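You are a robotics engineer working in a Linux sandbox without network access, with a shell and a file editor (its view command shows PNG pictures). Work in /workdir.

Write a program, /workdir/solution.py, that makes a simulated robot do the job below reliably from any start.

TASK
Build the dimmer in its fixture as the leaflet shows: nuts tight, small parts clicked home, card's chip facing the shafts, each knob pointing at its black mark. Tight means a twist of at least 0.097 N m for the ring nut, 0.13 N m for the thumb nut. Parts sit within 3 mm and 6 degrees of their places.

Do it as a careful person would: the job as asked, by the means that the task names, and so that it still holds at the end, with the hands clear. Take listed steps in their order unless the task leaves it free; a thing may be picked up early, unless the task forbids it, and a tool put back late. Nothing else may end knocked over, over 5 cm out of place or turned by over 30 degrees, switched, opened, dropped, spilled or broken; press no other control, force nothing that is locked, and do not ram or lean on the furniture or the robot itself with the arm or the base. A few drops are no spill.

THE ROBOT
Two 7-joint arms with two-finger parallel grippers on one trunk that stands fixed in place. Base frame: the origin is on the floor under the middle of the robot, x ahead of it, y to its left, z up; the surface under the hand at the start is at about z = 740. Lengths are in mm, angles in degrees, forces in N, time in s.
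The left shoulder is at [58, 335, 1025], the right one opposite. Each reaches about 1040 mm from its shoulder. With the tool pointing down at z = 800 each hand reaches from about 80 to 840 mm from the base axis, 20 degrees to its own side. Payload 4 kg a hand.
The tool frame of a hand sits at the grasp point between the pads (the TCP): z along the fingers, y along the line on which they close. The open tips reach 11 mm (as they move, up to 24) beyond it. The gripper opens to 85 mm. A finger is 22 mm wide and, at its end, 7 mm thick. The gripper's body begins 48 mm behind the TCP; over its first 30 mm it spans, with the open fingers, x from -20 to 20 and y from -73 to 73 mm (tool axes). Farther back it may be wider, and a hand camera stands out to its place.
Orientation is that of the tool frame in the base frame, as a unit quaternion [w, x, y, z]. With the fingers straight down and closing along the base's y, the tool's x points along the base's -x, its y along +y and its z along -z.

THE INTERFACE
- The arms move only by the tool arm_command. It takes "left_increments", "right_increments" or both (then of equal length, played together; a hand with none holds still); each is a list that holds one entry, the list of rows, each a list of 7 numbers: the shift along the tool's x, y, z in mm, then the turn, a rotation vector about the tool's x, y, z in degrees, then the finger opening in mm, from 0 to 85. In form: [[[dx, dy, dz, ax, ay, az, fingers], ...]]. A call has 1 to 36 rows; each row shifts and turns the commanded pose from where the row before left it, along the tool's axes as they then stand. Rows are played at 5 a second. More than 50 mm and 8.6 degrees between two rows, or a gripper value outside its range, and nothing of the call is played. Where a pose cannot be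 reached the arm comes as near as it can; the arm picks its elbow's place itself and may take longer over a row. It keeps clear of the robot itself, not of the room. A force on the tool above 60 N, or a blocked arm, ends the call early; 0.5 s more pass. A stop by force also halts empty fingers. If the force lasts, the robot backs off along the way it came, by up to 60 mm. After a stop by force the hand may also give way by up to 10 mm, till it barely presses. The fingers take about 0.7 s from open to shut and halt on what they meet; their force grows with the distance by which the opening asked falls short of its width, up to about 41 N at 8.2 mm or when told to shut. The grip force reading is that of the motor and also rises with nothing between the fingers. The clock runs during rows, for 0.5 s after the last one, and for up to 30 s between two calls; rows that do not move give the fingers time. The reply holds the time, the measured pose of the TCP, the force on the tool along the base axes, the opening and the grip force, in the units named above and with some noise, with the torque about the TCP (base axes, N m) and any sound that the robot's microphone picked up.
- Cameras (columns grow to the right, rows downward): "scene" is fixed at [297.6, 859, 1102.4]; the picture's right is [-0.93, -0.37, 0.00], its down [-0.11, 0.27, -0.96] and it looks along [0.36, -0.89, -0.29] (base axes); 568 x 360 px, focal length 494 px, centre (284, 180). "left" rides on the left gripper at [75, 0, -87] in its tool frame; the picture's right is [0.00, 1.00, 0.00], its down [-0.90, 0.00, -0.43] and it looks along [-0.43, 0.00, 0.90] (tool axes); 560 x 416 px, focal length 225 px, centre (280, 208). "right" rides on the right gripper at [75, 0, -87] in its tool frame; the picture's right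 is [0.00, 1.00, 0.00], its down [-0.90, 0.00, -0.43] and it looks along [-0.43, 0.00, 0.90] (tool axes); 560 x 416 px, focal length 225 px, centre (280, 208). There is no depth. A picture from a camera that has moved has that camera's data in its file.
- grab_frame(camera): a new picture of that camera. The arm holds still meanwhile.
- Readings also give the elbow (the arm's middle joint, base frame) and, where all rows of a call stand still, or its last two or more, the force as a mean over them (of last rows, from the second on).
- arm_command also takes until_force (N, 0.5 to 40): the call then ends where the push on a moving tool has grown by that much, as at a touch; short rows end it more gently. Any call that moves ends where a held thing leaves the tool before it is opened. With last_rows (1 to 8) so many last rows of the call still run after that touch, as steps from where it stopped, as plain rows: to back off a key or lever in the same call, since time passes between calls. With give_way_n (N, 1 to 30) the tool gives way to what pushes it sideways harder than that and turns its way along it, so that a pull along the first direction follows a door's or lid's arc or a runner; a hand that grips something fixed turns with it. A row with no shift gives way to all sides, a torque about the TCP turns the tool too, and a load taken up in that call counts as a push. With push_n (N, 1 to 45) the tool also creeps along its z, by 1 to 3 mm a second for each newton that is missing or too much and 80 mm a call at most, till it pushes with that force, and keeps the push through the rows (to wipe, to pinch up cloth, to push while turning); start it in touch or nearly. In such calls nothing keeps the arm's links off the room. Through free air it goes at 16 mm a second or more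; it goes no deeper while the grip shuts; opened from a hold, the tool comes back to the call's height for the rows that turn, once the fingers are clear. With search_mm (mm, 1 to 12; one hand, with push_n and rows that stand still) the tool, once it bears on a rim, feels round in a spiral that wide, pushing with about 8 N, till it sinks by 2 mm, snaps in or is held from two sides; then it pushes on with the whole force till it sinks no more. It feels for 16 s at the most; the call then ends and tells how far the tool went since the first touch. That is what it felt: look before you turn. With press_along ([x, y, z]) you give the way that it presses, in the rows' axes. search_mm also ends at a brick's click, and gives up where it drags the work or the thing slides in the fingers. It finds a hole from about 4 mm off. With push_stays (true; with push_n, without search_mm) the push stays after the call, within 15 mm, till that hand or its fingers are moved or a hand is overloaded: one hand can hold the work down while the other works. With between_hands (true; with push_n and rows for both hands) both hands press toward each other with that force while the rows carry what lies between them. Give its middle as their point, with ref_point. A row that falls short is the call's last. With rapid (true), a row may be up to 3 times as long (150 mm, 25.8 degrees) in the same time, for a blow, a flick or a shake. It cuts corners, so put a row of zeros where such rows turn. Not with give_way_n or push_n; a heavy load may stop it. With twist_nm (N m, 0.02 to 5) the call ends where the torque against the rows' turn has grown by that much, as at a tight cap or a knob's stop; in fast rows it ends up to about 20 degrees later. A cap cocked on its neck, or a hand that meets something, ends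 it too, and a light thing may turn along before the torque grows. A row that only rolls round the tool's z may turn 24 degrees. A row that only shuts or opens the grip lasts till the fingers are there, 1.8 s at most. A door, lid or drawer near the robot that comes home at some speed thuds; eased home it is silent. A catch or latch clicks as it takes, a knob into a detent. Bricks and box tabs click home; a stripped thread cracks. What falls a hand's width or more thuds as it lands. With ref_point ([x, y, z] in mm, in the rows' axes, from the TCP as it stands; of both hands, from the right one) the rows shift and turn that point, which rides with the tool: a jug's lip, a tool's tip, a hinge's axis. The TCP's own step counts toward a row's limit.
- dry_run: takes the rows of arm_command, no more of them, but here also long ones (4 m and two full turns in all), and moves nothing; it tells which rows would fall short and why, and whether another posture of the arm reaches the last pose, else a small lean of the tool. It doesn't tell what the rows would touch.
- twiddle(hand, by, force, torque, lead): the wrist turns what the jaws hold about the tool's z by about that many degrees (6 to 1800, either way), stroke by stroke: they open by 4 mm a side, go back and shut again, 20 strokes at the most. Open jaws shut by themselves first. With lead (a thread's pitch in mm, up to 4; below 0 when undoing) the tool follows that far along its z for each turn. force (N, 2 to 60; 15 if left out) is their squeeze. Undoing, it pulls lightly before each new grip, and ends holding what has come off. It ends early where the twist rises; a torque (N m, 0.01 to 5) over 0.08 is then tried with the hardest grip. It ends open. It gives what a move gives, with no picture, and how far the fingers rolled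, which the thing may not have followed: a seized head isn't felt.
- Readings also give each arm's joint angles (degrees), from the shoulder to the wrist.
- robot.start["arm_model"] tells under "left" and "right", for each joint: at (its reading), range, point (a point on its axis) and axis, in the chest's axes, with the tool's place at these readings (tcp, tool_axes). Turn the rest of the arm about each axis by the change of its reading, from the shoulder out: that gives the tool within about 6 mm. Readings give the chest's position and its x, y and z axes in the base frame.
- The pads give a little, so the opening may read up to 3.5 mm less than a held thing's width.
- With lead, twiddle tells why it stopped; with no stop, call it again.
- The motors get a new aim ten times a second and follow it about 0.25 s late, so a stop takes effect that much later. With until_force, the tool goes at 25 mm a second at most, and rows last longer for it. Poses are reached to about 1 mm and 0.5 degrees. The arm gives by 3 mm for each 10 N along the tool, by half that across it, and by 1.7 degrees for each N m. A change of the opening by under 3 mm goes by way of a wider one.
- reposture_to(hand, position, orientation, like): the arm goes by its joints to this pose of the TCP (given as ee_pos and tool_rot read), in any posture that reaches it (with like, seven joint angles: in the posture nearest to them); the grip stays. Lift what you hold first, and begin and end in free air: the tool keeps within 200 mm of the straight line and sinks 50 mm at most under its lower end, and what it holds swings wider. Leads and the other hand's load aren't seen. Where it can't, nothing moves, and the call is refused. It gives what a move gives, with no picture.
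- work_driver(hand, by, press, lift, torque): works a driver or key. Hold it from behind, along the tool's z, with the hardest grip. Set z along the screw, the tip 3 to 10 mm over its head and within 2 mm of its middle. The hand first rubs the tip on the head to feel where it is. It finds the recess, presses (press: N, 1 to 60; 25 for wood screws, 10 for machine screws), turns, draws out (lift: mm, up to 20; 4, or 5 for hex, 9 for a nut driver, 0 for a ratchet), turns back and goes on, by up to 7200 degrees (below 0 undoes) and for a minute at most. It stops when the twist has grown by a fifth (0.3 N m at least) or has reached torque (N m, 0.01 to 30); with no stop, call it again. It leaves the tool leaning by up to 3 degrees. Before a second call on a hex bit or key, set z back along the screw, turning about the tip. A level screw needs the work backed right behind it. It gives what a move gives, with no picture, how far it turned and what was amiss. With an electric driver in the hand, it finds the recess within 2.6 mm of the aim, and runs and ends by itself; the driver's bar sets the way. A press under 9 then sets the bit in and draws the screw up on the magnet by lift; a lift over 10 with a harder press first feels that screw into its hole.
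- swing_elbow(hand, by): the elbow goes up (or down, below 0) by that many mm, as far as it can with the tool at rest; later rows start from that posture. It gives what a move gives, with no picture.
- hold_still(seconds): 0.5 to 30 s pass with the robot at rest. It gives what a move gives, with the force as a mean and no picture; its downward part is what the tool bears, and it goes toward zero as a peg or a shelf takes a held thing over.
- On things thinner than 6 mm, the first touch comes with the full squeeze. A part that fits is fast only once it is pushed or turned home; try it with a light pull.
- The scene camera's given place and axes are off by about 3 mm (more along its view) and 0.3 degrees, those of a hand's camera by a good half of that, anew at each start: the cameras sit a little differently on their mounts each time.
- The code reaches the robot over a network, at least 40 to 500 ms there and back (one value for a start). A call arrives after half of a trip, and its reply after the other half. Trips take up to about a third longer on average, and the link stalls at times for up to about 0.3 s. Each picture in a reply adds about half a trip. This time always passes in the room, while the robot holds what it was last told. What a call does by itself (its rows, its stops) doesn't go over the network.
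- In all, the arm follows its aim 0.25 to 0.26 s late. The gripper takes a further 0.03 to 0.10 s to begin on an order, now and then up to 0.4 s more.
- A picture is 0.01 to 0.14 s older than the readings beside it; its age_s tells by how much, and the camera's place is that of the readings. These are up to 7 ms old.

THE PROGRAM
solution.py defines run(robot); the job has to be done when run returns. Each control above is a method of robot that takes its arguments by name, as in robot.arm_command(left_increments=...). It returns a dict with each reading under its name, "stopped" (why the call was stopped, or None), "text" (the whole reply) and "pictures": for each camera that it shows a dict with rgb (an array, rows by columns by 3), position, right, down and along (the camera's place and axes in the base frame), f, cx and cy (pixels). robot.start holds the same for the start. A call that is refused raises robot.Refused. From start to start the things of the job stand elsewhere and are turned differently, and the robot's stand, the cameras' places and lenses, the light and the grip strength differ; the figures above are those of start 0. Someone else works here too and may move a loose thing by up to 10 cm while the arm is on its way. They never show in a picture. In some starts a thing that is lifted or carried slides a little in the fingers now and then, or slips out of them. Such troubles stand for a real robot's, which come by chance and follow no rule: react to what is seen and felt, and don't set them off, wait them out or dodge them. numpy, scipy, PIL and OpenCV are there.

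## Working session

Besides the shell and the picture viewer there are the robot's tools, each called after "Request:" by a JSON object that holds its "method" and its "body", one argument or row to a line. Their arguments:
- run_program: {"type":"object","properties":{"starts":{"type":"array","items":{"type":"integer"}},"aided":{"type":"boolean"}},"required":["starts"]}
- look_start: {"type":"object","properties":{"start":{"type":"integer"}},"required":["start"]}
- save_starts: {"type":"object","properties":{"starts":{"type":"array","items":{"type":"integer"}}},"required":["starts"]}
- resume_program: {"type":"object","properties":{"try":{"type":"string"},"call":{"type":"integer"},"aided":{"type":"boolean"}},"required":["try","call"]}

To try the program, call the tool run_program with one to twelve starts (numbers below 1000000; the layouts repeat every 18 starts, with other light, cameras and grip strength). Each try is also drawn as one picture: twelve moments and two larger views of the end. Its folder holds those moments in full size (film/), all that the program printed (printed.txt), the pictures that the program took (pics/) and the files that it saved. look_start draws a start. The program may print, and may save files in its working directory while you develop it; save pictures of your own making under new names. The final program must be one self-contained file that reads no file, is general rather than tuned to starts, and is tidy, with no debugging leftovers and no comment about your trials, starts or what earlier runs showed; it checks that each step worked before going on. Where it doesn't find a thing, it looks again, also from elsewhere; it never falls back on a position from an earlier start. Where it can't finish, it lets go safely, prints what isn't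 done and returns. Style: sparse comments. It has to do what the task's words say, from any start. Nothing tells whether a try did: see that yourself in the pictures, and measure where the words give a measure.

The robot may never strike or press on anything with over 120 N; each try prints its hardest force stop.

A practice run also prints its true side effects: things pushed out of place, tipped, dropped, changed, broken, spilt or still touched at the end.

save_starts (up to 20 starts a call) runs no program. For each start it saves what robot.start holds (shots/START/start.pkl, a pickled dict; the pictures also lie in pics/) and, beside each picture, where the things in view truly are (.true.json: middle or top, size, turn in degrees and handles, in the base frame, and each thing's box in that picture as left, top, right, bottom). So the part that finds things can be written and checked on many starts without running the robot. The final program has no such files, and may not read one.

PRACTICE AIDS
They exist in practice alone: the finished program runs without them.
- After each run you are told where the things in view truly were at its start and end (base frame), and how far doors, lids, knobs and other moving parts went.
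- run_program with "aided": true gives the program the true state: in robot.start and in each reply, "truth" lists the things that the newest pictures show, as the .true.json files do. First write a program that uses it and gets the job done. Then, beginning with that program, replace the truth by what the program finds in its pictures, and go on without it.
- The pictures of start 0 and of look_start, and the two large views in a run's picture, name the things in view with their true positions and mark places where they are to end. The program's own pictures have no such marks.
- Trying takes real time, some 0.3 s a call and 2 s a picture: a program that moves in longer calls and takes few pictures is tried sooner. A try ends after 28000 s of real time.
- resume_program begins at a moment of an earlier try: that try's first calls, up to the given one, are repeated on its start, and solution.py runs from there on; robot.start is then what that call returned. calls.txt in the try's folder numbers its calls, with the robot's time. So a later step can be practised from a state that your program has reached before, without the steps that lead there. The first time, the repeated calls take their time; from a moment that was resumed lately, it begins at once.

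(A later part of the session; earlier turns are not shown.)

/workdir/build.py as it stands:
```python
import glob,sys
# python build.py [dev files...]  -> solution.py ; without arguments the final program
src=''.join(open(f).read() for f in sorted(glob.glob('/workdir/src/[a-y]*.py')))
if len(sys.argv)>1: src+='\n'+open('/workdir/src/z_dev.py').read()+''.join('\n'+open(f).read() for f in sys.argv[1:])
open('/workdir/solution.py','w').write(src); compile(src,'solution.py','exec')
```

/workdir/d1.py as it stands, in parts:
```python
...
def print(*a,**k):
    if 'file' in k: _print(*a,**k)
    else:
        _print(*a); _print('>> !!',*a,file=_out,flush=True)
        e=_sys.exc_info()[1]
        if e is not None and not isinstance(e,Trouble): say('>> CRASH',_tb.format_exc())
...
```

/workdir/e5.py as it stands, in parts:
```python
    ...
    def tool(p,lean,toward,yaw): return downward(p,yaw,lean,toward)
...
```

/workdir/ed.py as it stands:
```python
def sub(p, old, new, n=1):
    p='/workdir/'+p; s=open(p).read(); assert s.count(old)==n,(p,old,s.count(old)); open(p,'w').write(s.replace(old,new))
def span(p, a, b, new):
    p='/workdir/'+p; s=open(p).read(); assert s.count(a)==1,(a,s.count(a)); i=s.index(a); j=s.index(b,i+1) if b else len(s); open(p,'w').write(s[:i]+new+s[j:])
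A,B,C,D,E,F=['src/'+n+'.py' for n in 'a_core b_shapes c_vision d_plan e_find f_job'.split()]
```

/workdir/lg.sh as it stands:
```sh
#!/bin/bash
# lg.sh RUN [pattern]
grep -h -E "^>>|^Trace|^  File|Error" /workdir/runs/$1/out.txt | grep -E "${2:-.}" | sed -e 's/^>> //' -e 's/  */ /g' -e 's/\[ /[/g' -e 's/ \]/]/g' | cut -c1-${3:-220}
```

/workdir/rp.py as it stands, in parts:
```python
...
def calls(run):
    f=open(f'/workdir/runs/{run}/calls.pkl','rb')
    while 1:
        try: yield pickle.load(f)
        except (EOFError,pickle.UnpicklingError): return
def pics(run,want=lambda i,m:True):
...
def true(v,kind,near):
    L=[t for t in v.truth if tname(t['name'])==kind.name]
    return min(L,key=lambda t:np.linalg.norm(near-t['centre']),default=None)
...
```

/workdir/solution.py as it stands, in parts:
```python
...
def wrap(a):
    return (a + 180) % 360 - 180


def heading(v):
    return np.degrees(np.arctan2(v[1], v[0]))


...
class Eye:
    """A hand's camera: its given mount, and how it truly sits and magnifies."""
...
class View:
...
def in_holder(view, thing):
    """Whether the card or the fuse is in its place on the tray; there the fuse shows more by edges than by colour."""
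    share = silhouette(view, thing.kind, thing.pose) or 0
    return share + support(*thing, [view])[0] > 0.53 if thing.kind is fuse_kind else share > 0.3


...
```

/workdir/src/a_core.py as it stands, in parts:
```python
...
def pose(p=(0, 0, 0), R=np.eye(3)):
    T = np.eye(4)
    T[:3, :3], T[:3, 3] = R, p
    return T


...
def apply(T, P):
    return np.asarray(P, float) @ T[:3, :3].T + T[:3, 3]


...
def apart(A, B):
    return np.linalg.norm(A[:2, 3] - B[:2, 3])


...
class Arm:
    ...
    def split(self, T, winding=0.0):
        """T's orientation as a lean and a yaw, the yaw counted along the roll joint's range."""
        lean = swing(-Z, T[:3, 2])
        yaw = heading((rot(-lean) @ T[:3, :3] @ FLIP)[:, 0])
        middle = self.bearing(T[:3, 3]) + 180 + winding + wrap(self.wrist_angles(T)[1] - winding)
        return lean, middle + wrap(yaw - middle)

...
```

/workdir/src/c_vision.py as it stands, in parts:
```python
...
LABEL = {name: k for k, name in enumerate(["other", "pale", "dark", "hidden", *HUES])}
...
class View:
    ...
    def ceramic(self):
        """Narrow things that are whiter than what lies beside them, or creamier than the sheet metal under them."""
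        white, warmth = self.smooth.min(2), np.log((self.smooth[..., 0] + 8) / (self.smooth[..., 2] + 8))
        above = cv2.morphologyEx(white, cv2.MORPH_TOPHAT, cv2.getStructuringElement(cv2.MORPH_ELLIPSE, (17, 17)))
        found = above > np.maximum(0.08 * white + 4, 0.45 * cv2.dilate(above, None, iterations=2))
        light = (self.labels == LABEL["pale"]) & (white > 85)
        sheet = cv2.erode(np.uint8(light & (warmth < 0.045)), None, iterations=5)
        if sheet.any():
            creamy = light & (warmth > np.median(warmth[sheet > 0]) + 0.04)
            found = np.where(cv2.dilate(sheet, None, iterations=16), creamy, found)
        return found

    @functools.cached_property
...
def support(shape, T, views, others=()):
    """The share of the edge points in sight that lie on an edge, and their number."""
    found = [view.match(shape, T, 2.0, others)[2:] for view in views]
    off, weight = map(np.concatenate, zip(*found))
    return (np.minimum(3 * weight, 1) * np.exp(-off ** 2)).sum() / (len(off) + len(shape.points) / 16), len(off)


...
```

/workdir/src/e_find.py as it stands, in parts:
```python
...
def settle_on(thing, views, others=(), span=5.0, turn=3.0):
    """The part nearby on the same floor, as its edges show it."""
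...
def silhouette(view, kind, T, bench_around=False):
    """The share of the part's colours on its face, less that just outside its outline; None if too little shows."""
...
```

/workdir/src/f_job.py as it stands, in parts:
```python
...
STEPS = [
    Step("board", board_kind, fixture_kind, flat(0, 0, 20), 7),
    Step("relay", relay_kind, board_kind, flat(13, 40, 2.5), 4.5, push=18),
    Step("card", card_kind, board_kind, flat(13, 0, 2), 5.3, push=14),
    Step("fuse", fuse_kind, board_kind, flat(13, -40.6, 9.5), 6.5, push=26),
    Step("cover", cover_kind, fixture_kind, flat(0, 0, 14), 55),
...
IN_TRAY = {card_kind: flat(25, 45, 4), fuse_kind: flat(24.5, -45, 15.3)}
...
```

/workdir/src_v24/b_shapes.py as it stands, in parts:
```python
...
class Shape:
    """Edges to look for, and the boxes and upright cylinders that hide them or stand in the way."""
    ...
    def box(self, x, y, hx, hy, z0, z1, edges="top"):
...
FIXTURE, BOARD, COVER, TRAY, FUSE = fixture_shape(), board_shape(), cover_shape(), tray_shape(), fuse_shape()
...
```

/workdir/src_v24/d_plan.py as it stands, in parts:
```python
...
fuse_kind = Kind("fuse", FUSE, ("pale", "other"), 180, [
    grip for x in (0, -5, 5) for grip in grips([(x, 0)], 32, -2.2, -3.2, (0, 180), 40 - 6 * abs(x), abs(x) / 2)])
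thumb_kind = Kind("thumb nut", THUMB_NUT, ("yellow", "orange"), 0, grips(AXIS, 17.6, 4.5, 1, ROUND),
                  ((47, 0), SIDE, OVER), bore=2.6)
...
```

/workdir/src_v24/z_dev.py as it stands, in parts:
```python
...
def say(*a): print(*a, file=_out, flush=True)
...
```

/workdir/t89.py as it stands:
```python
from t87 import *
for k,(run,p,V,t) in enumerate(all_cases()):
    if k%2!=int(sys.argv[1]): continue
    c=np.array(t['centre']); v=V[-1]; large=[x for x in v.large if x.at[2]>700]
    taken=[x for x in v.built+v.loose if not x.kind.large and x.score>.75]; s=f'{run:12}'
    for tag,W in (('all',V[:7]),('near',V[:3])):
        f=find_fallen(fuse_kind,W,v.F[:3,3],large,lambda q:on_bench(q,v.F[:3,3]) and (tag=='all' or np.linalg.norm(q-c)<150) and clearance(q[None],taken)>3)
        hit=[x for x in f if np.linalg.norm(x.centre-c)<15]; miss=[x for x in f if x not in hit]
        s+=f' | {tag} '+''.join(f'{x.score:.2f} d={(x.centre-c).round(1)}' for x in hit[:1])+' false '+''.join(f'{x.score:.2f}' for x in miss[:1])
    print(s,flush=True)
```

View /workdir/v/a.png

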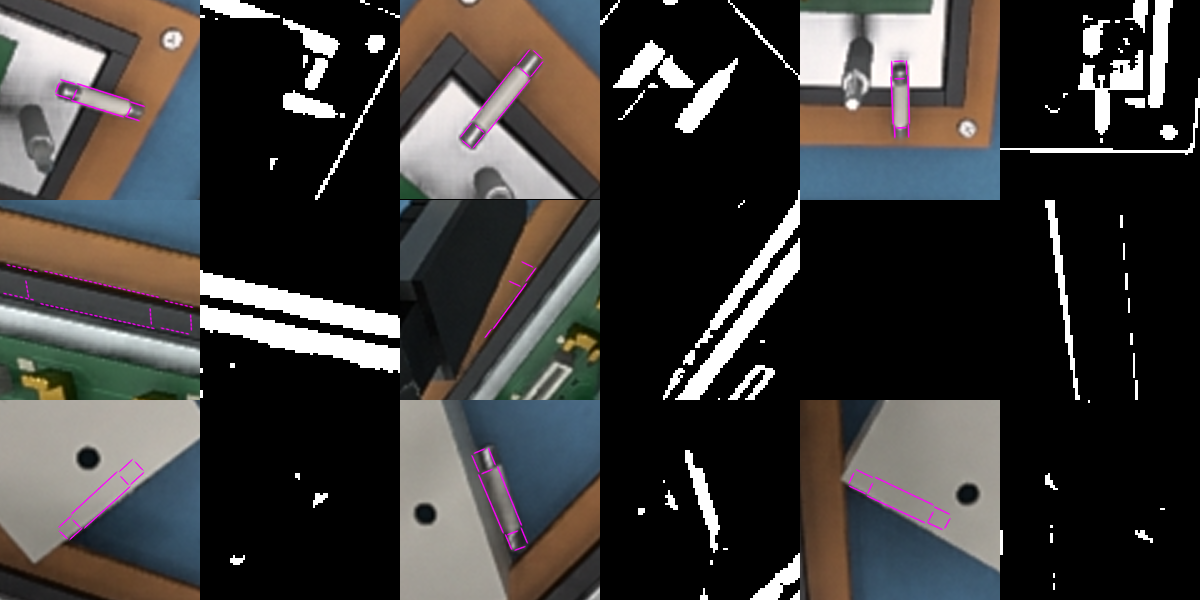

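```bash
cd /workdir && export OMP_NUM_THREADS=1 && cat t76.py | head -20; python - <<'E'
from ed import *
sub(C,'''        found = above > np.maximum(0.08 * white + 4, 0.45 * cv2.dilate(above, None, iterations=2))
        light = (self.labels == LABEL["pale"]) & (white > 85)
        sheet = cv2.erode(np.uint8(light & (warmth < 0.045)), None, iterations=5)
        if sheet.any():
            creamy = light & (warmth > np.median(warmth[sheet > 0]) + 0.04)
            found = np.where(cv2.dilate(sheet, None, iterations=16), creamy, found)
        return found
''','''        found = above > np.maximum(0.08 * white + 4, 0.45 * cv2.dilate(above, None, iterations=2))
        pale, light = self.labels == LABEL["pale"], white > 80
        sheet = cv2.erode(np.uint8(pale & light & (warmth < 0.045)), None, iterations=5)
        if sheet.any():
            creamy = pale & (warmth > np.median(warmth[sheet > 0]) + 0.04)
            found = np.where(cv2.dilate(sheet, None, iterations=16), creamy, found)
        return found & light
''')
sub(D,'''40 - 6 * abs(x), abs(x) / 2)])
''','''40 - 6 * abs(x), abs(x) / 2)],
    face=Shape().box(0, 0, 2.2, 12, -2.2, 2.2))
''')
E
(python t89.py 0 > b0.txt & python t89.py 1 > b1.txt; wait); echo; cat b0.txt b1.txt | sort
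```

```text
from rp import *
R={0:[],1:[]}
for f in sorted(glob.glob('runs/0[12]*_start*/calls.pkl')):
    run=f.split('/')[1]
    if int(run[:3])<19: continue
    for v in pics(run,lambda i,m:m['fixture'] is not None and any(k[0]=='tray' for k in m['loose']) and np.linalg.norm(apply(m['fixture'],[24.5,-315,15])-m['now'][:3,3])<125 and not m['load']):
        tr=settle_on([t for t in v.loose if t.kind is tray_kind][0],[v]); T=tr.pose@IN_TRAY[fuse_kind]
        t=true(v,fuse_kind,T[:3,3]); there=t is not None and np.linalg.norm(T[:3,3]-t['centre'])<8
        s,n=support(FUSE,T,[v]); U=sweep(FUSE,[T],grid(1.5,.5),[v])[0]
        if n>40: R[int(there)].append((np.linalg.norm((T[:3,3]-v.tool[:3,3])[:2]),s,support(FUSE,U,[v])[0],silhouette(v,fuse_kind,T) or 0,silhouette(v,fuse_kind,U) or 0))
for k,a in R.items():
    a=np.array(a)
    for m in (a[:,0]<30,a[:,0]>=30):
        if m.any(): print(k,m.sum(),np.percentile(a[m],[0,10,50,90,100],axis=0).T.round(2).tolist())

024_start0   | all 0.85 d=[-0.1 -0.1 -0.2] false 0.50 | near 0.88 d=[-0.1  0.1 -0.3] false 0.53
024_start1   | all 0.89 d=[-0.1 -0.3 -1.6] false 0.49 | near 0.86 d=[-0.1 -0.3 -1.6] false 0.36
024_start11  | all 0.97 d=[ 0.3 -0.4  0.1] false 0.54 | near 0.96 d=[ 0.3 -0.3 -0. ] false 0.34
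024_start12  | all 0.83 d=[ 0.7  0.3 -1.5] false 0.71 | near 0.86 d=[ 0.7  0.4 -1.5] false 
024_start2   | all 0.96 d=[ 0.5 -1.  -0.5] false 0.50 | near 0.95 d=[ 0.5 -1.1 -0.5] false 0.47
024_start3   | all 0.88 d=[ 0.9 -0.6 -1.2] false 0.51 | near 0.91 d=[ 1.  -0.2 -1.2] false 0.47
024_start4   | all 0.87 d=[-0.  -0.9 -2.2] false 0.50 | near 0.88 d=[ 0.2 -1.  -1.2] false 0.35
024_start5   | all 0.53 d=[-0.5  0.8 -0.8] false 0.36 | near 0.54 d=[-0.7  1.  -0.8] false 0.50
024_start6   | all 0.75 d=[-1.1  0.3  0.1] false 0.65 | near 0.76 d=[-1.1  0.3  0.3] false 
024_start7   | all 0.84 d=[-0.6 -1.3 -0.8] false 0.53 | near 0.86 d=[-0.8 -1.  -0.8] false 0.54
024_start8   | all 0.91 d=[-0.3  1.2 -0.9] false 0.49 | near 0.91 d=[-0.3  1.1 -1. ] false 0.61
024_start9   | all 0.66 d=[ 0.8  0.1 -1.5] false 0.48 | near 0.89 d=[ 0.8  0.  -1.5] false 0.31
025_start3   | all 0.82 d=[ 1.2 -0.1  0.8] false 0.40 | near 0.85 d=[ 1.1 -0.2  0.6] false 0.51
025_start5   | all 0.61 d=[-1.3 -0.3 -1.5] false 0.40 | near 0.68 d=[-1.4 -0.7 -1.5] false 0.47
```

```bash
cd /workdir && export OMP_NUM_THREADS=1 && cat > t90.py <<'E'
from rp import *
R={0:[],1:[]}; S={0:[],1:[]}
for f in sorted(glob.glob('runs/0[12]*_start*/calls.pkl')):
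    run=f.split('/')[1]
    if int(run[:3])<19: continue
    for v in pics(run,lambda i,m:m['fixture'] is not None and not m['load'] and not any(k=='cover' for k,_ in m['built']) and m['caller'][-1]!='survey'):
        if any(t.kind is tray_kind for t in v.loose) and np.linalg.norm((apply(v.F,[24.5,-315,15])-v.tool[:3,3])[:2])<30:
            tr=settle_on([t for t in v.loose if t.kind is tray_kind][0],[v]); T=tr.pose@IN_TRAY[fuse_kind]
            t=true(v,fuse_kind,T[:3,3]); there=t is not None and np.linalg.norm(T[:3,3]-t['centre'])<8
            s,n=support(FUSE,T,[v]); sh=silhouette(v,fuse_kind,T) or 0
            if n>40: R[int(there)].append((s,sh,s+sh))
        b=[t for t in v.built if t.kind is board_kind]
        if b and run!='025_start8':
            T=b[0].pose@STEPS[3].seat; t=true(v,fuse_kind,T[:3,3]); there=t is not None and np.linalg.norm(T[:3,3]-t['centre'])<8
            sh=silhouette(v,fuse_kind,T)
            if apart(T,v.tool)<45 and sh is not None: S[int(there)].append(sh)
for k,a in R.items(): print('holder',k,len(a),np.percentile(a,[0,10,50,90,100],axis=0).T.round(2).tolist())
for k,a in S.items(): print('seat',k,len(a),np.percentile(a,[0,10,50,90,100]).round(2))
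E
python t90.py
```

```text
holder 0 28 [[0.19, 0.2, 0.26, 0.34, 0.36], [-0.06, -0.06, 0.06, 0.16, 0.18], [0.13, 0.19, 0.31, 0.46, 0.5]]
holder 1 45 [[0.45, 0.52, 0.62, 0.73, 0.78], [0.15, 0.32, 0.56, 0.67, 0.78], [0.7, 0.91, 1.16, 1.36, 1.56]]
seat 0 104 [-0.18 -0.05  0.    0.05  0.23]
seat 1 44 [-0.17  0.59  0.84  0.97  0.99]
```

```bash
cd /workdir && python - <<'E'
from ed import *
sub(E,'[0] > 0.53 if','[0] > 0.6 if')
E
cat >> d1.py <<'E'
def _pt(r,b,dt,v,T):
    c=[f.name for f in _tb.extract_stack()][-3]
    if c in ('see_load','<genexpr>'): say('>> pointer',c,f'{wrap(r[0]-heading(T[:3,0])):.1f} clear={r[1]:.2f}')
_p0=pointer
def pointer(v,T):
    r=_p0(v,T); _pt(r,0,0,v,T); return r
E
rm -rf src_v25; cp -r src src_v25; python build.py && python lint.py | grep -v "unused local" ; awk 'length>120' solution.py; echo 'MODES={}' > m27.py; python build.py d1.py m27.py
```

```text
undefined self in top
unused globals {'run', 'MARK', 'DOME'}
attrs on own objects not defined set()
```

Request:
{"method": "run_program", "body": {
  "starts": [213,248,203,254,217,212,209,289,251,268,118,113],
  "aided": true
}}

```text
start 213: the program ran to its end; ended at 2020 s after 473 calls; force stops 0; side effects: none; picture: runs/032_start213/film.png
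truly, at the start (base frame, mm): dimmer board middle [750.0, 64.0, 764.0], turned 67.0 degrees; dimmer cover middle [726.0, -211.0, 755.0], turned 113.0 degrees; blue relay middle [445.0, -128.0, 749.0], turned -39.0 degrees; red driver card middle [614.0, -335.0, 753.0], turned -90.0 degrees; ceramic fuse middle [614.0, -425.0, 755.0], turned -90.0 degrees; ring nut middle [589.0, 249.0, 744.0], turned -53.0 degrees; red knob middle [588.0, 115.0, 749.0], turned -88.0 degrees; red lamp lens middle [433.0, -193.0, 749.0], turned -100.0 degrees; ring nut middle [658.0, 194.0, 744.0], turned -43.0 degrees; yellow knob middle [544.0, 178.0, 749.0], turned 141.0 degrees; yellow lamp lens middle [468.0, -90.0, 749.0], turned 151.0 degrees; ring nut middle [511.0, 87.0, 744.0], turned 43.0 degrees; green knob middle [588.0, 60.0, 749.0], turned -35.0 degrees; green lamp lens middle [432.0, -431.0, 749.0], turned 105.0 degrees; ring nut middle [420.0, 89.0, 744.0], turned 114.0 degrees; blue knob middle [596.0, 180.0, 749.0], turned -127.0 degrees
truly, at the end (base frame, mm): dimmer board middle [589.0, -110.0, 785.0], turned -90.0 degrees; dimmer cover middle [590.0, -110.0, 769.0], turned -90.0 degrees; ring nut middle [579.0, -170.0, 789.0], turned -63.0 degrees; red knob middle [579.0, -50.0, 804.0], turned -90.0 degrees; yellow knob middle [579.0, -90.0, 804.0], turned -90.0 degrees; yellow lamp lens middle [608.0, -90.0, 787.0], turned 150.0 degrees; green knob middle [579.0, -130.0, 804.0], turned -90.0 degrees; green lamp lens middle [608.0, -130.0, 787.0], turned 105.0 degrees; blue knob middle [579.0, -170.0, 804.0], turned -90.0 degrees; blue lamp lens middle [608.0, -170.0, 787.0], turned -103.0 degrees; thumb nut middle [590.0, -211.0, 790.0], turned -33.0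 degrees; lead box middle [515.0, -625.0, 760.0], turned -2.0 degrees; blue lid middle [605.0, 435.0, 757.0], turned -90.0 degrees; potentiometer box middle [505.0, -720.0, 765.0], turned 3.0 degrees; nut box middle [665.0, -630.0, 756.0], turned 4.0 degrees; knob box middle [660.0, -720.0, 762.0], turned -5.0 degrees

start 248: the program ran to its end; ended at 2027 s after 478 calls; force stops 0; side effects: none; picture: runs/032_start248/film.png
truly, at the start (base frame, mm): dimmer board middle [824.0, 348.0, 764.0], turned 170.0 degrees; dimmer cover middle [744.0, 88.0, 755.0], turned 103.0 degrees; blue relay middle [569.0, -181.0, 749.0], turned 141.0 degrees; red driver card middle [664.0, -185.0, 753.0], turned -90.0 degrees; ceramic fuse middle [664.0, -275.0, 755.0], turned -90.0 degrees; ring nut middle [576.0, 304.0, 744.0], turned -173.0 degrees; red knob middle [772.0, 258.0, 749.0], turned -95.0 degrees; red lamp lens middle [489.0, 4.0, 749.0], turned 147.0 degrees; ring nut middle [538.0, 333.0, 744.0], turned -100.0 degrees; yellow knob middle [736.0, 427.0, 749.0], turned 73.0 degrees; yellow lamp lens middle [775.0, -97.0, 749.0], turned -116.0 degrees; ring nut middle [543.0, 187.0, 744.0], turned -44.0 degrees; green knob middle [670.0, 277.0, 749.0], turned 25.0 degrees; green lamp lens middle [625.0, -303.0, 753.0], turned 119.0 degrees; ring nut middle [608.0, 228.0, 744.0], turned -105.0 degrees; blue knob middle [679.0, 327.0, 749.0], turned -89.0 degrees
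truly, at the end (base frame, mm): dimmer cover middle [640.0, 41.0, 769.0], turned -90.0 degrees; ring nut middle [630.0, 20.0, 789.0], turned 172.0 degrees; red knob middle [630.0, 100.0, 804.0], turned -91.0 degrees; red lamp lens middle [658.0, 101.0, 787.0], turned 145.0 degrees; ring nut middle [630.0, -20.0, 789.0], turned -119.0 degrees; yellow knob middle [630.0, 60.0, 804.0], turned -90.0 degrees; yellow lamp lens middle [658.0, 61.0, 787.0], turned -116.0 degrees; ring nut middle [630.0, 100.0, 789.0], turned -59.0 degrees; green knob middle [630.0, 20.0, 804.0], turned -90.0 degrees; green lamp lens middle [658.0, 21.0, 787.0], turned 120.0 degrees; ring nut middle [630.0, 60.0, 789.0], turned -123.0 degrees; blue knob middle [630.0, -20.0, 804.0], turned -90.0 degrees; blue lamp lens middle [658.0, -19.0, 787.0], turned -147.0 degrees; thumb nut middle [640.0, -60.0, 790.0], turned -118.0 degrees; thumb nut middle [640.0, 140.0, 790.0], turned 122.0 degrees; lead box middle [565.0, -475.0, 760.0], turned -2.0 degrees

start 203: the program ran to its end; ended at 2146 s after 502 calls; force stops 0; side effects: none; picture: runs/032_start203/film.png
truly, at the start (base frame, mm): dimmer board middle [832.0, 239.0, 764.0], turned 86.0 degrees; dimmer cover middle [825.0, 18.0, 755.0], turned -122.0 degrees; blue relay middle [560.0, -76.0, 749.0], turned 85.0 degrees; red driver card middle [714.0, -235.0, 753.0], turned -90.0 degrees; ceramic fuse middle [714.0, -325.0, 755.0], turned -90.0 degrees; ring nut middle [569.0, 338.0, 744.0], turned -82.0 degrees; red knob middle [724.0, 232.0, 749.0], turned -160.0 degrees; red lamp lens middle [610.0, -47.0, 749.0], turned 84.0 degrees; ring nut middle [635.0, 335.0, 744.0], turned 156.0 degrees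; yellow knob middle [687.0, 335.0, 749.0], turned -168.0 degrees; yellow lamp lens middle [874.0, -147.0, 749.0], turned -44.0 degrees; ring nut middle [521.0, 109.0, 744.0], turned -157.0 degrees; green knob middle [587.0, 94.0, 749.0], turned 135.0 degrees; green lamp lens middle [626.0, 74.0, 749.0], turned -8.0 degrees; ring nut middle [588.0, 41.0, 744.0], turned 46.0 degrees; blue knob middle [627.0, 182.0, 749.0], turned -86.0 degrees
truly, at the end (base frame, mm): dimmer board middle [690.0, -10.0, 785.0], turned -90.0 degrees; dimmer cover middle [690.0, -10.0, 769.0], turned -90.0 degrees; ring nut middle [680.0, -70.0, 789.0], turned -96.0 degrees; red knob middle [680.0, 50.0, 804.0], turned -90.0 degrees; red lamp lens middle [708.0, 50.0, 787.0], turned 83.0 degrees; ring nut middle [680.0, -30.0, 789.0], turned 141.0 degrees; yellow knob middle [680.0, 10.0, 804.0], turned -91.0 degrees; yellow lamp lens middle [708.0, 10.0, 787.0], turned -45.0 degrees; ring nut middle [680.0, 10.0, 789.0], turned -171.0 degrees; green knob middle [680.0, -30.0, 804.0], turned -90.0 degrees; green lamp lens middle [708.0, -30.0, 787.0], turned -8.0 degrees; ring nut middle [680.0, 50.0, 789.0], turned 29.0 degrees; blue knob middle [680.0, -70.0, 804.0], turned -90.0 degrees; blue lamp lens middle [708.0, -70.0, 787.0], turned -89.0 degrees; thumb nut middle [690.0, -110.0, 790.0], turned -83.0 degrees; thumb nut middle [690.0, 90.0, 790.0], turned -126.0 degrees

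start 254: the program ran to its end; ended at 2085 s after 542 calls; force stops 0; side effects: none; picture: runs/032_start254/film.png
truly, at the start (base frame, mm): dimmer board middle [721.0, 240.0, 764.0], turned -69.0 degrees; dimmer cover middle [770.0, -68.0, 755.0], turned -72.0 degrees; blue relay middle [469.0, 78.0, 749.0], turned 60.0 degrees; red driver card middle [664.0, -285.0, 753.0], turned -90.0 degrees; ceramic fuse middle [664.0, -375.0, 755.0], turned -90.0 degrees; ring nut middle [556.0, 279.0, 744.0], turned -37.0 degrees; red knob middle [521.0, 168.0, 749.0], turned 63.0 degrees; red lamp lens middle [879.0, -299.0, 749.0], turned 102.0 degrees; ring nut middle [584.0, 119.0, 744.0], turned -164.0 degrees; yellow knob middle [614.0, 311.0, 749.0], turned 148.0 degrees; yellow lamp lens middle [775.0, -315.0, 749.0], turned -156.0 degrees; ring nut middle [550.0, 113.0, 744.0], turned -87.0 degrees; green knob middle [726.0, 87.0, 749.0], turned 167.0 degrees; green lamp lens middle [520.0, -142.0, 749.0], turned -105.0 degrees; ring nut middle [507.0, 103.0, 744.0], turned -82.0 degrees; blue knob middle [575.0, 199.0, 749.0], turned -164.0 degrees
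truly, at the end (base frame, mm): dimmer board middle [641.0, -60.0, 784.0], turned -89.0 degrees; dimmer cover middle [640.0, -61.0, 769.0], turned -90.0 degrees; ring nut middle [631.0, -120.0, 789.0], turned -127.0 degrees; red knob middle [630.0, 0.0, 804.0], turned -90.0 degrees; red lamp lens middle [658.0, -1.0, 787.0], turned 102.0 degrees; yellow knob middle [630.0, -40.0, 803.0], turned -90.0 degrees; yellow lamp lens middle [658.0, -41.0, 787.0], turned -162.0 degrees; ring nut middle [630.0, -40.0, 789.0], turned 120.0 degrees; green knob middle [631.0, -80.0, 803.0], turned -90.0 degrees; green lamp lens middle [658.0, -81.0, 787.0], turned -105.0 degrees; blue knob middle [631.0, -120.0, 803.0], turned -90.0 degrees; blue lamp lens middle [658.0, -121.0, 787.0], turned -3.0 degrees; thumb nut middle [640.0, -160.0, 790.0], turned 100.0 degrees; thumb nut middle [640.0, 40.0, 790.0], turned 50.0 degrees; lead box middle [565.0, -575.0, 760.0], turned -2.0 degrees; blue lid middle [655.0, 485.0, 757.0], turned -90.0 degrees
yellow knob: the yellow knob points another way than it did

start 217: the program ran to its end; ended at 1998 s after 474 calls; force stops 0; side effects: none; picture: runs/032_start217/film.png
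truly, at the start (base frame, mm): dimmer board middle [786.0, 139.0, 764.0], turned 6.0 degrees; dimmer cover middle [784.0, -100.0, 755.0], turned 54.0 degrees; blue relay middle [801.0, -315.0, 749.0], turned -5.0 degrees; red driver card middle [664.0, -235.0, 753.0], turned -90.0 degrees; ceramic fuse middle [664.0, -325.0, 755.0], turned -90.0 degrees; ring nut middle [634.0, 344.0, 744.0], turned 133.0 degrees; red knob middle [747.0, 209.0, 749.0], turned -99.0 degrees; red lamp lens middle [531.0, -22.0, 749.0], turned 157.0 degrees; ring nut middle [486.0, 202.0, 744.0], turned -97.0 degrees; yellow knob middle [604.0, 302.0, 749.0], turned -22.0 degrees; yellow lamp lens middle [519.0, 40.0, 749.0], turned -8.0 degrees; ring nut middle [627.0, 239.0, 744.0], turned -142.0 degrees; green knob middle [676.0, 218.0, 749.0], turned 32.0 degrees; green lamp lens middle [488.0, 59.0, 749.0], turned 145.0 degrees; ring nut middle [597.0, 193.0, 744.0], turned -171.0 degrees; blue knob middle [671.0, 290.0, 749.0], turned -105.0 degrees
truly, at the end (base frame, mm): dimmer cover middle [641.0, -10.0, 769.0], turned -90.0 degrees; red knob middle [630.0, 50.0, 804.0], turned -91.0 degrees; red lamp lens middle [659.0, 50.0, 787.0], turned 158.0 degrees; yellow knob middle [630.0, 10.0, 804.0], turned -90.0 degrees; yellow lamp lens middle [659.0, 10.0, 787.0], turned -8.0 degrees; ring nut middle [630.0, 10.0, 789.0], turned -155.0 degrees; green knob middle [630.0, -30.0, 804.0], turned -90.0 degrees; green lamp lens middle [659.0, -30.0, 787.0], turned 144.0 degrees; ring nut middle [630.0, 50.0, 789.0], turned 173.0 degrees; blue knob middle [630.0, -70.0, 804.0], turned -90.0 degrees; blue lamp lens middle [659.0, -70.0, 787.0], turned 85.0 degrees; thumb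 nut middle [640.0, 90.0, 790.0], turned 103.0 degrees; thumb nut middle [640.0, -110.0, 790.0], turned -57.0 degrees; lead box middle [565.0, -525.0, 760.0], turned -2.0 degrees; blue lid middle [655.0, 535.0, 757.0], turned -90.0 degrees; potentiometer box middle [555.0, -620.0, 765.0], turned 3.0 degrees

start 212: the program ran to its end; ended at 2212 s after 492 calls; force stops 0; side effects: none; picture: runs/032_start212/film.png
truly, at the start (base frame, mm): dimmer board middle [824.0, 348.0, 764.0], turned 170.0 degrees; dimmer cover middle [744.0, 88.0, 755.0], turned 103.0 degrees; blue relay middle [569.0, -181.0, 749.0], turned 141.0 degrees; red driver card middle [664.0, -185.0, 753.0], turned -90.0 degrees; ceramic fuse middle [664.0, -275.0, 755.0], turned -90.0 degrees; ring nut middle [576.0, 304.0, 744.0], turned -173.0 degrees; red knob middle [772.0, 258.0, 749.0], turned -95.0 degrees; red lamp lens middle [489.0, 4.0, 749.0], turned 147.0 degrees; ring nut middle [538.0, 333.0, 744.0], turned -100.0 degrees; yellow knob middle [736.0, 427.0, 749.0], turned 73.0 degrees; yellow lamp lens middle [775.0, -97.0, 749.0], turned -116.0 degrees; ring nut middle [543.0, 187.0, 744.0], turned -44.0 degrees; green knob middle [670.0, 277.0, 749.0], turned 25.0 degrees; green lamp lens middle [625.0, -303.0, 753.0], turned 119.0 degrees; ring nut middle [608.0, 228.0, 744.0], turned -105.0 degrees; blue knob middle [679.0, 327.0, 749.0], turned -89.0 degrees
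truly, at the end (base frame, mm): dimmer cover middle [640.0, 40.0, 769.0], turned -90.0 degrees; ring nut middle [630.0, 20.0, 789.0], turned 172.0 degrees; red knob middle [630.0, 100.0, 804.0], turned -90.0 degrees; red lamp lens middle [658.0, 100.0, 787.0], turned 143.0 degrees; ring nut middle [630.0, -20.0, 789.0], turned -117.0 degrees; yellow knob middle [630.0, 60.0, 804.0], turned -90.0 degrees; yellow lamp lens middle [658.0, 60.0, 787.0], turned -115.0 degrees; ring nut middle [630.0, 100.0, 789.0], turned -62.0 degrees; green knob middle [630.0, 20.0, 804.0], turned -90.0 degrees; green lamp lens middle [658.0, 20.0, 787.0], turned 124.0 degrees; ring nut middle [630.0, 60.0, 789.0], turned -123.0 degrees; blue knob middle [630.0, -20.0, 804.0], turned -89.0 degrees; blue lamp lens middle [658.0, -20.0, 787.0], turned -148.0 degrees; thumb nut middle [640.0, -61.0, 790.0], turned -115.0 degrees; thumb nut middle [640.0, 139.0, 790.0], turned 121.0 degrees; lead box middle [565.0, -475.0, 760.0], turned -2.0 degrees

start 209: the program ran to its end; ended at 2230 s after 524 calls; force stops 0; side effects: none; picture: runs/032_start209/film.png
truly, at the start (base frame, mm): dimmer board middle [829.0, 248.0, 764.0], turned -81.0 degrees; dimmer cover middle [836.0, 18.0, 755.0], turned -99.0 degrees; blue relay middle [843.0, -165.0, 749.0], turned -30.0 degrees; red driver card middle [714.0, -185.0, 753.0], turned -90.0 degrees; ceramic fuse middle [714.0, -275.0, 755.0], turned -90.0 degrees; ring nut middle [632.0, 396.0, 744.0], turned 105.0 degrees; red knob middle [657.0, 236.0, 749.0], turned -36.0 degrees; red lamp lens middle [896.0, -202.0, 749.0], turned 64.0 degrees; ring nut middle [543.0, 272.0, 744.0], turned 62.0 degrees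; yellow knob middle [742.0, 293.0, 749.0], turned -49.0 degrees; yellow lamp lens middle [543.0, -78.0, 749.0], turned -89.0 degrees; ring nut middle [573.0, 201.0, 744.0], turned 20.0 degrees; green knob middle [753.0, 242.0, 749.0], turned 51.0 degrees; green lamp lens middle [570.0, 169.0, 749.0], turned 86.0 degrees; ring nut middle [560.0, 135.0, 744.0], turned -121.0 degrees; blue knob middle [625.0, 282.0, 749.0], turned 105.0 degrees
truly, at the end (base frame, mm): dimmer board middle [690.0, 40.0, 785.0], turned -90.0 degrees; dimmer cover middle [690.0, 41.0, 769.0], turned -90.0 degrees; ring nut middle [680.0, -20.0, 789.0], turned 95.0 degrees; red knob middle [680.0, 100.0, 804.0], turned -90.0 degrees; red lamp lens middle [708.0, 101.0, 787.0], turned 63.0 degrees; ring nut middle [680.0, 20.0, 789.0], turned 52.0 degrees; yellow knob middle [680.0, 60.0, 804.0], turned -89.0 degrees; yellow lamp lens middle [708.0, 61.0, 787.0], turned -89.0 degrees; ring nut middle [680.0, 60.0, 789.0], turned 11.0 degrees; green knob middle [680.0, 20.0, 804.0], turned -90.0 degrees; green lamp lens middle [709.0, 21.0, 787.0], turned 88.0 degrees; ring nut middle [680.0, 100.0, 789.0], turned -133.0 degrees; blue knob middle [680.0, -20.0, 804.0], turned -89.0 degrees; blue lamp lens middle [709.0, -19.0, 787.0], turned 117.0 degrees; thumb nut middle [690.0, 140.0, 790.0], turned 144.0 degrees; thumb nut middle [690.0, -60.0, 790.0], turned 69.0 degrees
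relay: the fingers closed to 0.1 mm on the relay

start 289: the program ran to its end; ended at 1971 s after 456 calls; force stops 0; side effects: none; picture: runs/032_start289/film.png
truly, at the start (base frame, mm): dimmer board middle [786.0, 139.0, 764.0], turned 6.0 degrees; dimmer cover middle [784.0, -100.0, 755.0], turned 54.0 degrees; blue relay middle [801.0, -315.0, 749.0], turned -5.0 degrees; red driver card middle [664.0, -235.0, 753.0], turned -90.0 degrees; ceramic fuse middle [664.0, -325.0, 755.0], turned -90.0 degrees; ring nut middle [634.0, 344.0, 744.0], turned 133.0 degrees; red knob middle [747.0, 209.0, 749.0], turned -99.0 degrees; red lamp lens middle [531.0, -22.0, 749.0], turned 157.0 degrees; ring nut middle [486.0, 202.0, 744.0], turned -97.0 degrees; yellow knob middle [604.0, 302.0, 749.0], turned -22.0 degrees; yellow lamp lens middle [519.0, 40.0, 749.0], turned -8.0 degrees; ring nut middle [627.0, 239.0, 744.0], turned -142.0 degrees; green knob middle [676.0, 218.0, 749.0], turned 32.0 degrees; green lamp lens middle [488.0, 59.0, 749.0], turned 145.0 degrees; ring nut middle [597.0, 193.0, 744.0], turned -171.0 degrees; blue knob middle [671.0, 290.0, 749.0], turned -105.0 degrees
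truly, at the end (base frame, mm): dimmer cover middle [641.0, -10.0, 769.0], turned -90.0 degrees; red knob middle [631.0, 50.0, 804.0], turned -90.0 degrees; red lamp lens middle [658.0, 50.0, 787.0], turned 158.0 degrees; yellow knob middle [630.0, 10.0, 804.0], turned -91.0 degrees; yellow lamp lens middle [659.0, 10.0, 787.0], turned -8.0 degrees; ring nut middle [630.0, 10.0, 789.0], turned -151.0 degrees; green knob middle [630.0, -30.0, 804.0], turned -90.0 degrees; green lamp lens middle [659.0, -30.0, 787.0], turned 144.0 degrees; ring nut middle [631.0, 50.0, 789.0], turned 177.0 degrees; blue knob middle [630.0, -70.0, 804.0], turned -90.0 degrees; blue lamp lens middle [659.0, -70.0, 787.0], turned 83.0 degrees; thumb nut middle [640.0, 90.0, 790.0], turned 107.0 degrees; thumb nut middle [640.0, -110.0, 790.0], turned -50.0 degrees; lead box middle [565.0, -525.0, 760.0], turned -2.0 degrees; blue lid middle [655.0, 535.0, 757.0], turned -90.0 degrees; potentiometer box middle [555.0, -620.0, 765.0], turned 3.0 degrees

start 251: the program ran to its end; ended at 2318 s after 561 calls; force stops 0; side effects: none; picture: runs/032_start251/film.png
truly, at the start (base frame, mm): dimmer board middle [519.0, 44.0, 764.0], turned -80.0 degrees; dimmer cover middle [732.0, 90.0, 755.0], turned 87.0 degrees; blue relay middle [498.0, -79.0, 749.0], turned 27.0 degrees; red driver card middle [664.0, -185.0, 753.0], turned -90.0 degrees; ceramic fuse middle [664.0, -275.0, 755.0], turned -90.0 degrees; ring nut middle [583.0, 401.0, 744.0], turned 74.0 degrees; red knob middle [686.0, 304.0, 749.0], turned -63.0 degrees; red lamp lens middle [820.0, -159.0, 749.0], turned 24.0 degrees; ring nut middle [595.0, 315.0, 744.0], turned 136.0 degrees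; yellow knob middle [758.0, 390.0, 749.0], turned -76.0 degrees; yellow lamp lens middle [817.0, -275.0, 749.0], turned 29.0 degrees; ring nut middle [512.0, 258.0, 744.0], turned -117.0 degrees; green knob middle [712.0, 241.0, 749.0], turned 130.0 degrees; green lamp lens middle [829.0, 11.0, 749.0], turned 115.0 degrees; ring nut middle [536.0, 166.0, 744.0], turned -105.0 degrees; blue knob middle [562.0, 363.0, 749.0], turned 18.0 degrees
truly, at the end (base frame, mm): dimmer cover middle [641.0, 40.0, 769.0], turned -90.0 degrees; red knob middle [631.0, 100.0, 804.0], turned -90.0 degrees; red lamp lens middle [659.0, 100.0, 787.0], turned 22.0 degrees; yellow knob middle [630.0, 60.0, 804.0], turned -90.0 degrees; yellow lamp lens middle [659.0, 60.0, 787.0], turned 28.0 degrees; ring nut middle [630.0, 60.0, 789.0], turned -128.0 degrees; green knob middle [630.0, 20.0, 804.0], turned -90.0 degrees; green lamp lens middle [659.0, 20.0, 787.0], turned 115.0 degrees; ring nut middle [631.0, 100.0, 789.0], turned -118.0 degrees; blue knob middle [630.0, -20.0, 804.0], turned -93.0 degrees; blue lamp lens middle [659.0, -20.0, 787.0], turned 54.0 degrees; thumb nut middle [640.0, 140.0, 790.0], turned -109.0 degrees; thumb nut middle [640.0, -60.0, 790.0], turned 15.0 degrees; lead box middle [565.0, -475.0, 760.0], turned -2.0 degrees; blue lid middle [655.0, 585.0, 757.0], turned -90.0 degrees; potentiometer box middle [555.0, -570.0, 765.0], turned 3.0 degrees
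ring nut of the green channel: the ring nut slipped in the fingers or out of them
red knob: the fingers closed to 0.0 mm on the red knob
red knob: the red knob points another way than it did

start 268: the program ran to its end; ended at 2081 s after 498 calls; force stops 0; side effects: none; picture: runs/032_start268/film.png
truly, at the start (base frame, mm): dimmer board middle [721.0, 233.0, 764.0], turned -104.0 degrees; dimmer cover middle [727.0, -65.0, 755.0], turned -92.0 degrees; blue relay middle [722.0, -247.0, 749.0], turned 88.0 degrees; red driver card middle [614.0, -285.0, 753.0], turned -90.0 degrees; ceramic fuse middle [614.0, -375.0, 755.0], turned -90.0 degrees; ring nut middle [457.0, 308.0, 744.0], turned 177.0 degrees; red knob middle [631.0, 145.0, 749.0], turned 165.0 degrees; red lamp lens middle [456.0, -276.0, 749.0], turned -93.0 degrees; ring nut middle [603.0, 275.0, 744.0], turned 48.0 degrees; yellow knob middle [559.0, 265.0, 749.0], turned -1.0 degrees; yellow lamp lens middle [763.0, -232.0, 749.0], turned -16.0 degrees; ring nut middle [430.0, 122.0, 744.0], turned 71.0 degrees; green knob middle [585.0, 149.0, 749.0], turned 12.0 degrees; green lamp lens middle [538.0, -469.0, 749.0], turned 16.0 degrees; ring nut middle [499.0, 41.0, 744.0], turned 0.0 degrees; blue knob middle [583.0, 196.0, 749.0], turned -95.0 degrees
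truly, at the end (base frame, mm): dimmer cover middle [591.0, -60.0, 769.0], turned -90.0 degrees; red knob middle [580.0, 0.0, 804.0], turned -90.0 degrees; red lamp lens middle [608.0, 0.0, 787.0], turned -93.0 degrees; ring nut middle [580.0, -80.0, 789.0], turned 39.0 degrees; yellow knob middle [580.0, -40.0, 804.0], turned -90.0 degrees; yellow lamp lens middle [609.0, -40.0, 787.0], turned -15.0 degrees; ring nut middle [580.0, -40.0, 789.0], turned 57.0 degrees; green knob middle [580.0, -80.0, 804.0], turned -90.0 degrees; green lamp lens middle [609.0, -80.0, 787.0], turned 16.0 degrees; blue knob middle [580.0, -120.0, 804.0], turned -90.0 degrees; blue lamp lens middle [609.0, -120.0, 787.0], turned 86.0 degrees; thumb nut middle [590.0, 40.0, 790.0], turned 28.0 degrees; thumb nut middle [590.0, -160.0, 790.0], turned 129.0 degrees; lead box middle [515.0, -575.0, 760.0], turned -2.0 degrees; blue lid middle [605.0, 485.0, 757.0], turned -90.0 degrees; potentiometer box middle [505.0, -670.0, 765.0], turned 3.0 degrees
ring nut of the green channel: the fingers closed to 0.0 mm on the ring nut

start 118: the program ran to its end; ended at 2166 s after 499 calls; force stops 0; side effects: none; picture: runs/032_start118/film.png
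truly, at the start (base frame, mm): dimmer board middle [773.0, 160.0, 764.0], turned 53.0 degrees; dimmer cover middle [778.0, -176.0, 755.0], turned 87.0 degrees; blue relay middle [534.0, -299.0, 749.0], turned -127.0 degrees; red driver card middle [664.0, -285.0, 753.0], turned -90.0 degrees; ceramic fuse middle [665.0, -375.0, 755.0], turned -90.0 degrees; ring nut middle [479.0, 229.0, 744.0], turned 109.0 degrees; red knob middle [601.0, 122.0, 749.0], turned -62.0 degrees; red lamp lens middle [512.0, -366.0, 749.0], turned 10.0 degrees; ring nut middle [532.0, 121.0, 744.0], turned -86.0 degrees; yellow knob middle [569.0, 192.0, 749.0], turned -134.0 degrees; yellow lamp lens middle [494.0, -115.0, 749.0], turned -93.0 degrees; ring nut middle [474.0, 80.0, 744.0], turned -35.0 degrees; green knob middle [675.0, 156.0, 749.0], turned 10.0 degrees; green lamp lens middle [511.0, -10.0, 749.0], turned 96.0 degrees; ring nut middle [553.0, 6.0, 744.0], turned -43.0 degrees; blue knob middle [669.0, 245.0, 749.0], turned -74.0 degrees
truly, at the end (base frame, mm): dimmer board middle [640.0, -60.0, 785.0], turned -90.0 degrees; dimmer cover middle [641.0, -59.0, 769.0], turned -90.0 degrees; ring nut middle [630.0, -120.0, 789.0], turned 95.0 degrees; red knob middle [630.0, 0.0, 804.0], turned -90.0 degrees; ring nut middle [630.0, -40.0, 789.0], turned -100.0 degrees; yellow knob middle [630.0, -40.0, 804.0], turned -90.0 degrees; green knob middle [630.0, -80.0, 804.0], turned -90.0 degrees; green lamp lens middle [659.0, -79.0, 787.0], turned 98.0 degrees; blue knob middle [630.0, -120.0, 804.0], turned -89.0 degrees; blue lamp lens middle [659.0, -119.0, 787.0], turned 44.0 degrees; thumb nut middle [640.0, -160.0, 790.0], turned -132.0 degrees; lead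 box middle [565.0, -575.0, 760.0], turned -2.0 degrees; blue lid middle [655.0, 485.0, 757.0], turned -90.0 degrees; potentiometer box middle [555.0, -670.0, 765.0], turned 3.0 degrees; nut box middle [715.0, -580.0, 756.0], turned 4.0 degrees; knob box middle [710.0, -670.0, 762.0], turned -5.0 degrees

start 113: the program ran to its end; ended at 2472 s after 563 calls; force stops 0; side effects: none; picture: runs/032_start113/film.png
truly, at the start (base frame, mm): dimmer board middle [832.0, 239.0, 764.0], turned 86.0 degrees; dimmer cover middle [825.0, 18.0, 755.0], turned -122.0 degrees; blue relay middle [560.0, -76.0, 749.0], turned 85.0 degrees; red driver card middle [714.0, -235.0, 753.0], turned -90.0 degrees; ceramic fuse middle [715.0, -325.0, 755.0], turned -90.0 degrees; ring nut middle [569.0, 338.0, 744.0], turned -82.0 degrees; red knob middle [724.0, 232.0, 749.0], turned -160.0 degrees; red lamp lens middle [611.0, -47.0, 749.0], turned 84.0 degrees; ring nut middle [635.0, 336.0, 744.0], turned 156.0 degrees; yellow knob middle [687.0, 335.0, 749.0], turned -168.0 degrees; yellow lamp lens middle [874.0, -147.0, 749.0], turned -44.0 degrees; ring nut middle [521.0, 109.0, 744.0], turned -157.0 degrees; green knob middle [587.0, 94.0, 749.0], turned 135.0 degrees; green lamp lens middle [626.0, 74.0, 749.0], turned -8.0 degrees; ring nut middle [588.0, 42.0, 744.0], turned 46.0 degrees; blue knob middle [627.0, 182.0, 749.0], turned -86.0 degrees
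truly, at the end (base frame, mm): dimmer board middle [690.0, -10.0, 785.0], turned -90.0 degrees; dimmer cover middle [691.0, -10.0, 769.0], turned -90.0 degrees; ring nut middle [680.0, -70.0, 789.0], turned -97.0 degrees; red knob middle [680.0, 50.0, 804.0], turned -91.0 degrees; red lamp lens middle [709.0, 50.0, 787.0], turned 84.0 degrees; ring nut middle [680.0, -30.0, 789.0], turned 144.0 degrees; yellow knob middle [680.0, 10.0, 804.0], turned -90.0 degrees; yellow lamp lens middle [709.0, 10.0, 787.0], turned -44.0 degrees; ring nut middle [680.0, 10.0, 789.0], turned -168.0 degrees; green knob middle [680.0, -30.0, 804.0], turned -90.0 degrees; green lamp lens middle [709.0, -30.0, 787.0], turned -9.0 degrees; ring nut middle [680.0, 50.0, 789.0], turned 32.0 degrees; blue knob middle [680.0, -70.0, 804.0], turned -90.0 degrees; blue lamp lens middle [709.0, -70.0, 787.0], turned -83.0 degrees; thumb nut middle [690.0, -110.0, 790.0], turned -62.0 degrees; thumb nut middle [690.0, 90.0, 790.0], turned -124.0 degrees
yellow knob: the yellow knob slipped in the fingers or out of them
```

```bash
cd /workdir && python build.py; for s in 213 248 203 254 217 212 209 289 251 268 118 113; do echo "== $s"; ./lg.sh 027_start$s '!!|CRASH|HOME' 150; done
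```

```text
== 213
== 248
== 203
== 254
== 217
== 212
== 209
== 289
== 251
== 268
== 118
== 113grep: /workdir/runs/027_start213/out.txt: No such file or directory
grep: /workdir/runs/027_start248/out.txt: No such file or directory
grep: /workdir/runs/027_start203/out.txt: No such file or directory
grep: /workdir/runs/027_start254/out.txt: No such file or directory
grep: /workdir/runs/027_start217/out.txt: No such file or directory
grep: /workdir/runs/027_start212/out.txt: No such file or directory
grep: /workdir/runs/027_start209/out.txt: No such file or directory
grep: /workdir/runs/027_start289/out.txt: No such file or directory
grep: /workdir/runs/027_start251/out.txt: No such file or directory
grep: /workdir/runs/027_start268/out.txt: No such file or directory
grep: /workdir/runs/027_start118/out.txt: No such file or directory
grep: /workdir/runs/027_start113/out.txt: No such file or directory
```

```bash
cd /workdir; for s in 254 251; do echo "== $s"; ./lg.sh 032_start$s 'knob|pointer|aimed' 130 | grep -v -E "^plan|^grasp|^insert|^survey|^fallen|^====" | sed 's/sup .*TRUE//' | head -36; done; cat runs/032_*/out.txt | grep ">> pointer" | awk '{print $3,$4,$5}' | sed 's/clear=//' | python -c "
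import sys,numpy as np
L=[l.split() for l in sys.stdin]
for k in ('see_load','<genexpr>'):
    a=np.array([l[1:] for l in L if l[0]==k],float); print(k,len(a),np.sort(a[:,0]).round(1)[[0,1,2,3,-4,-3,-2,-1]],np.sort(a[:,1])[:6])
"
```

```text
== 254
hover left red knob 0.2s [0.35 -0.09 0. -0.47] s=0.91 fall=0 TRUE d=[0. 0.6 -0.4] yaw=0 tilt=0
pointer see_load 0.2 clear=0.38
pointer <genexpr> 0.2 clear=0.71
aimed TRUE d=[0.2 -0.9 -0.7] yaw=0 tilt=0
hover left yellow knob 0.1s [0.04 0.19 -0. -0.41] s=0.92 fall=0 TRUE d=[0.4 -0.7 -0.4] yaw=-0 tilt=0
pointer see_load 7.1 clear=0.71
!! yellow knob: the yellow knob points another way than it did
put_down left yellow knob [520.08 -59.84 740.39 0. 0. 0.]
pointer <genexpr> -2.8 clear=0.57
pointer <genexpr> -2.9 clear=0.69
pointer <genexpr> -3.2 clear=0.65
pointer <genexpr> -3.3 clear=0.73
pointer <genexpr> 171.6 clear=0.57
pointer <genexpr> 171.4 clear=0.68
pointer <genexpr> 171.1 clear=0.65
pointer <genexpr> 171.1 clear=0.73
pointer <genexpr> -19.0 clear=0.57
pointer <genexpr> -19.2 clear=0.69
pointer <genexpr> -19.5 clear=0.65
pointer <genexpr> -19.5 clear=0.72
pointer <genexpr> 178.9 clear=0.57
pointer <genexpr> 178.8 clear=0.69
pointer <genexpr> 178.4 clear=0.65
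pointer <genexpr> 178.4 clear=0.73
pointer <genexpr> -3.1 clear=0.57
pointer <genexpr> -3.2 clear=0.69
pointer <genexpr> -3.5 clear=0.65
pointer <genexpr> -3.6 clear=0.73
pointer <genexpr> -176.1 clear=0.57
pointer <genexpr> -176.2 clear=0.69
pointer <genexpr> -176.5 clear=0.65
pointer <genexpr> -176.6 clear=0.73
pointer <genexpr> -2.7 clear=0.57
pointer <genexpr> -2.8 clear=0.69
pointer <genexpr> -3.2 clear=0.65
pointer <genexpr> -3.2 clear=0.73
== 251
hover left red knob 0.1s [0.73 -0.58 0. -0.23] s=0.91 fall=0 TRUE d=[-0.9 -0.5 -0.2] yaw=0 tilt=0
!! red knob: the fingers closed to 0.0 mm on the red knob
pointer <genexpr> 145.6 clear=0.62
pointer <genexpr> 146.0 clear=0.66
pointer <genexpr> 146.0 clear=0.62
pointer <genexpr> 146.2 clear=0.65
pointer <genexpr> -31.1 clear=0.62
pointer <genexpr> -30.7 clear=0.66
pointer <genexpr> -30.7 clear=0.62
pointer <genexpr> -30.5 clear=0.65
pointer <genexpr> 171.2 clear=0.62
pointer <genexpr> 171.6 clear=0.66
pointer <genexpr> 171.7 clear=0.62
pointer <genexpr> 171.9 clear=0.65
pointer <genexpr> -23.4 clear=0.62
pointer <genexpr> -23.0 clear=0.67
pointer <genexpr> -23.0 clear=0.62
pointer <genexpr> -22.7 clear=0.64
pointer <genexpr> 168.6 clear=0.62
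pointer <genexpr> 168.8 clear=0.67
pointer <genexpr> 169.0 clear=0.62
pointer <genexpr> 169.3 clear=0.65
pointer <genexpr> -26.3 clear=0.62
pointer <genexpr> -26.0 clear=0.67
pointer <genexpr> -25.9 clear=0.62
pointer <genexpr> -25.7 clear=0.64
pointer <genexpr> 161.0 clear=0.62
pointer <genexpr> 161.4 clear=0.66
pointer <genexpr> 161.4 clear=0.62
pointer <genexpr> 161.6 clear=0.65
pointer <genexpr> -34.4 clear=0.62
pointer <genexpr> -34.0 clear=0.66
pointer <genexpr> -34.0 clear=0.62
pointer <genexpr> -33.8 clear=0.65
pointer <genexpr> 141.0 clear=0.62
pointer <genexpr> 141.3 clear=0.67
see_load 50 [-2.6 -2.  -1.8 -0.7  2.5  2.5  3.6  7.1] [0.38 0.38 0.38 0.39 0.43 0.44]
<genexpr> 596 [-179.6 -179.6 -179.6 -179.6  179.8  179.8  179.9  180. ] [-0.19 -0.18 -0.18 -0.18 -0.15 -0.15]
```

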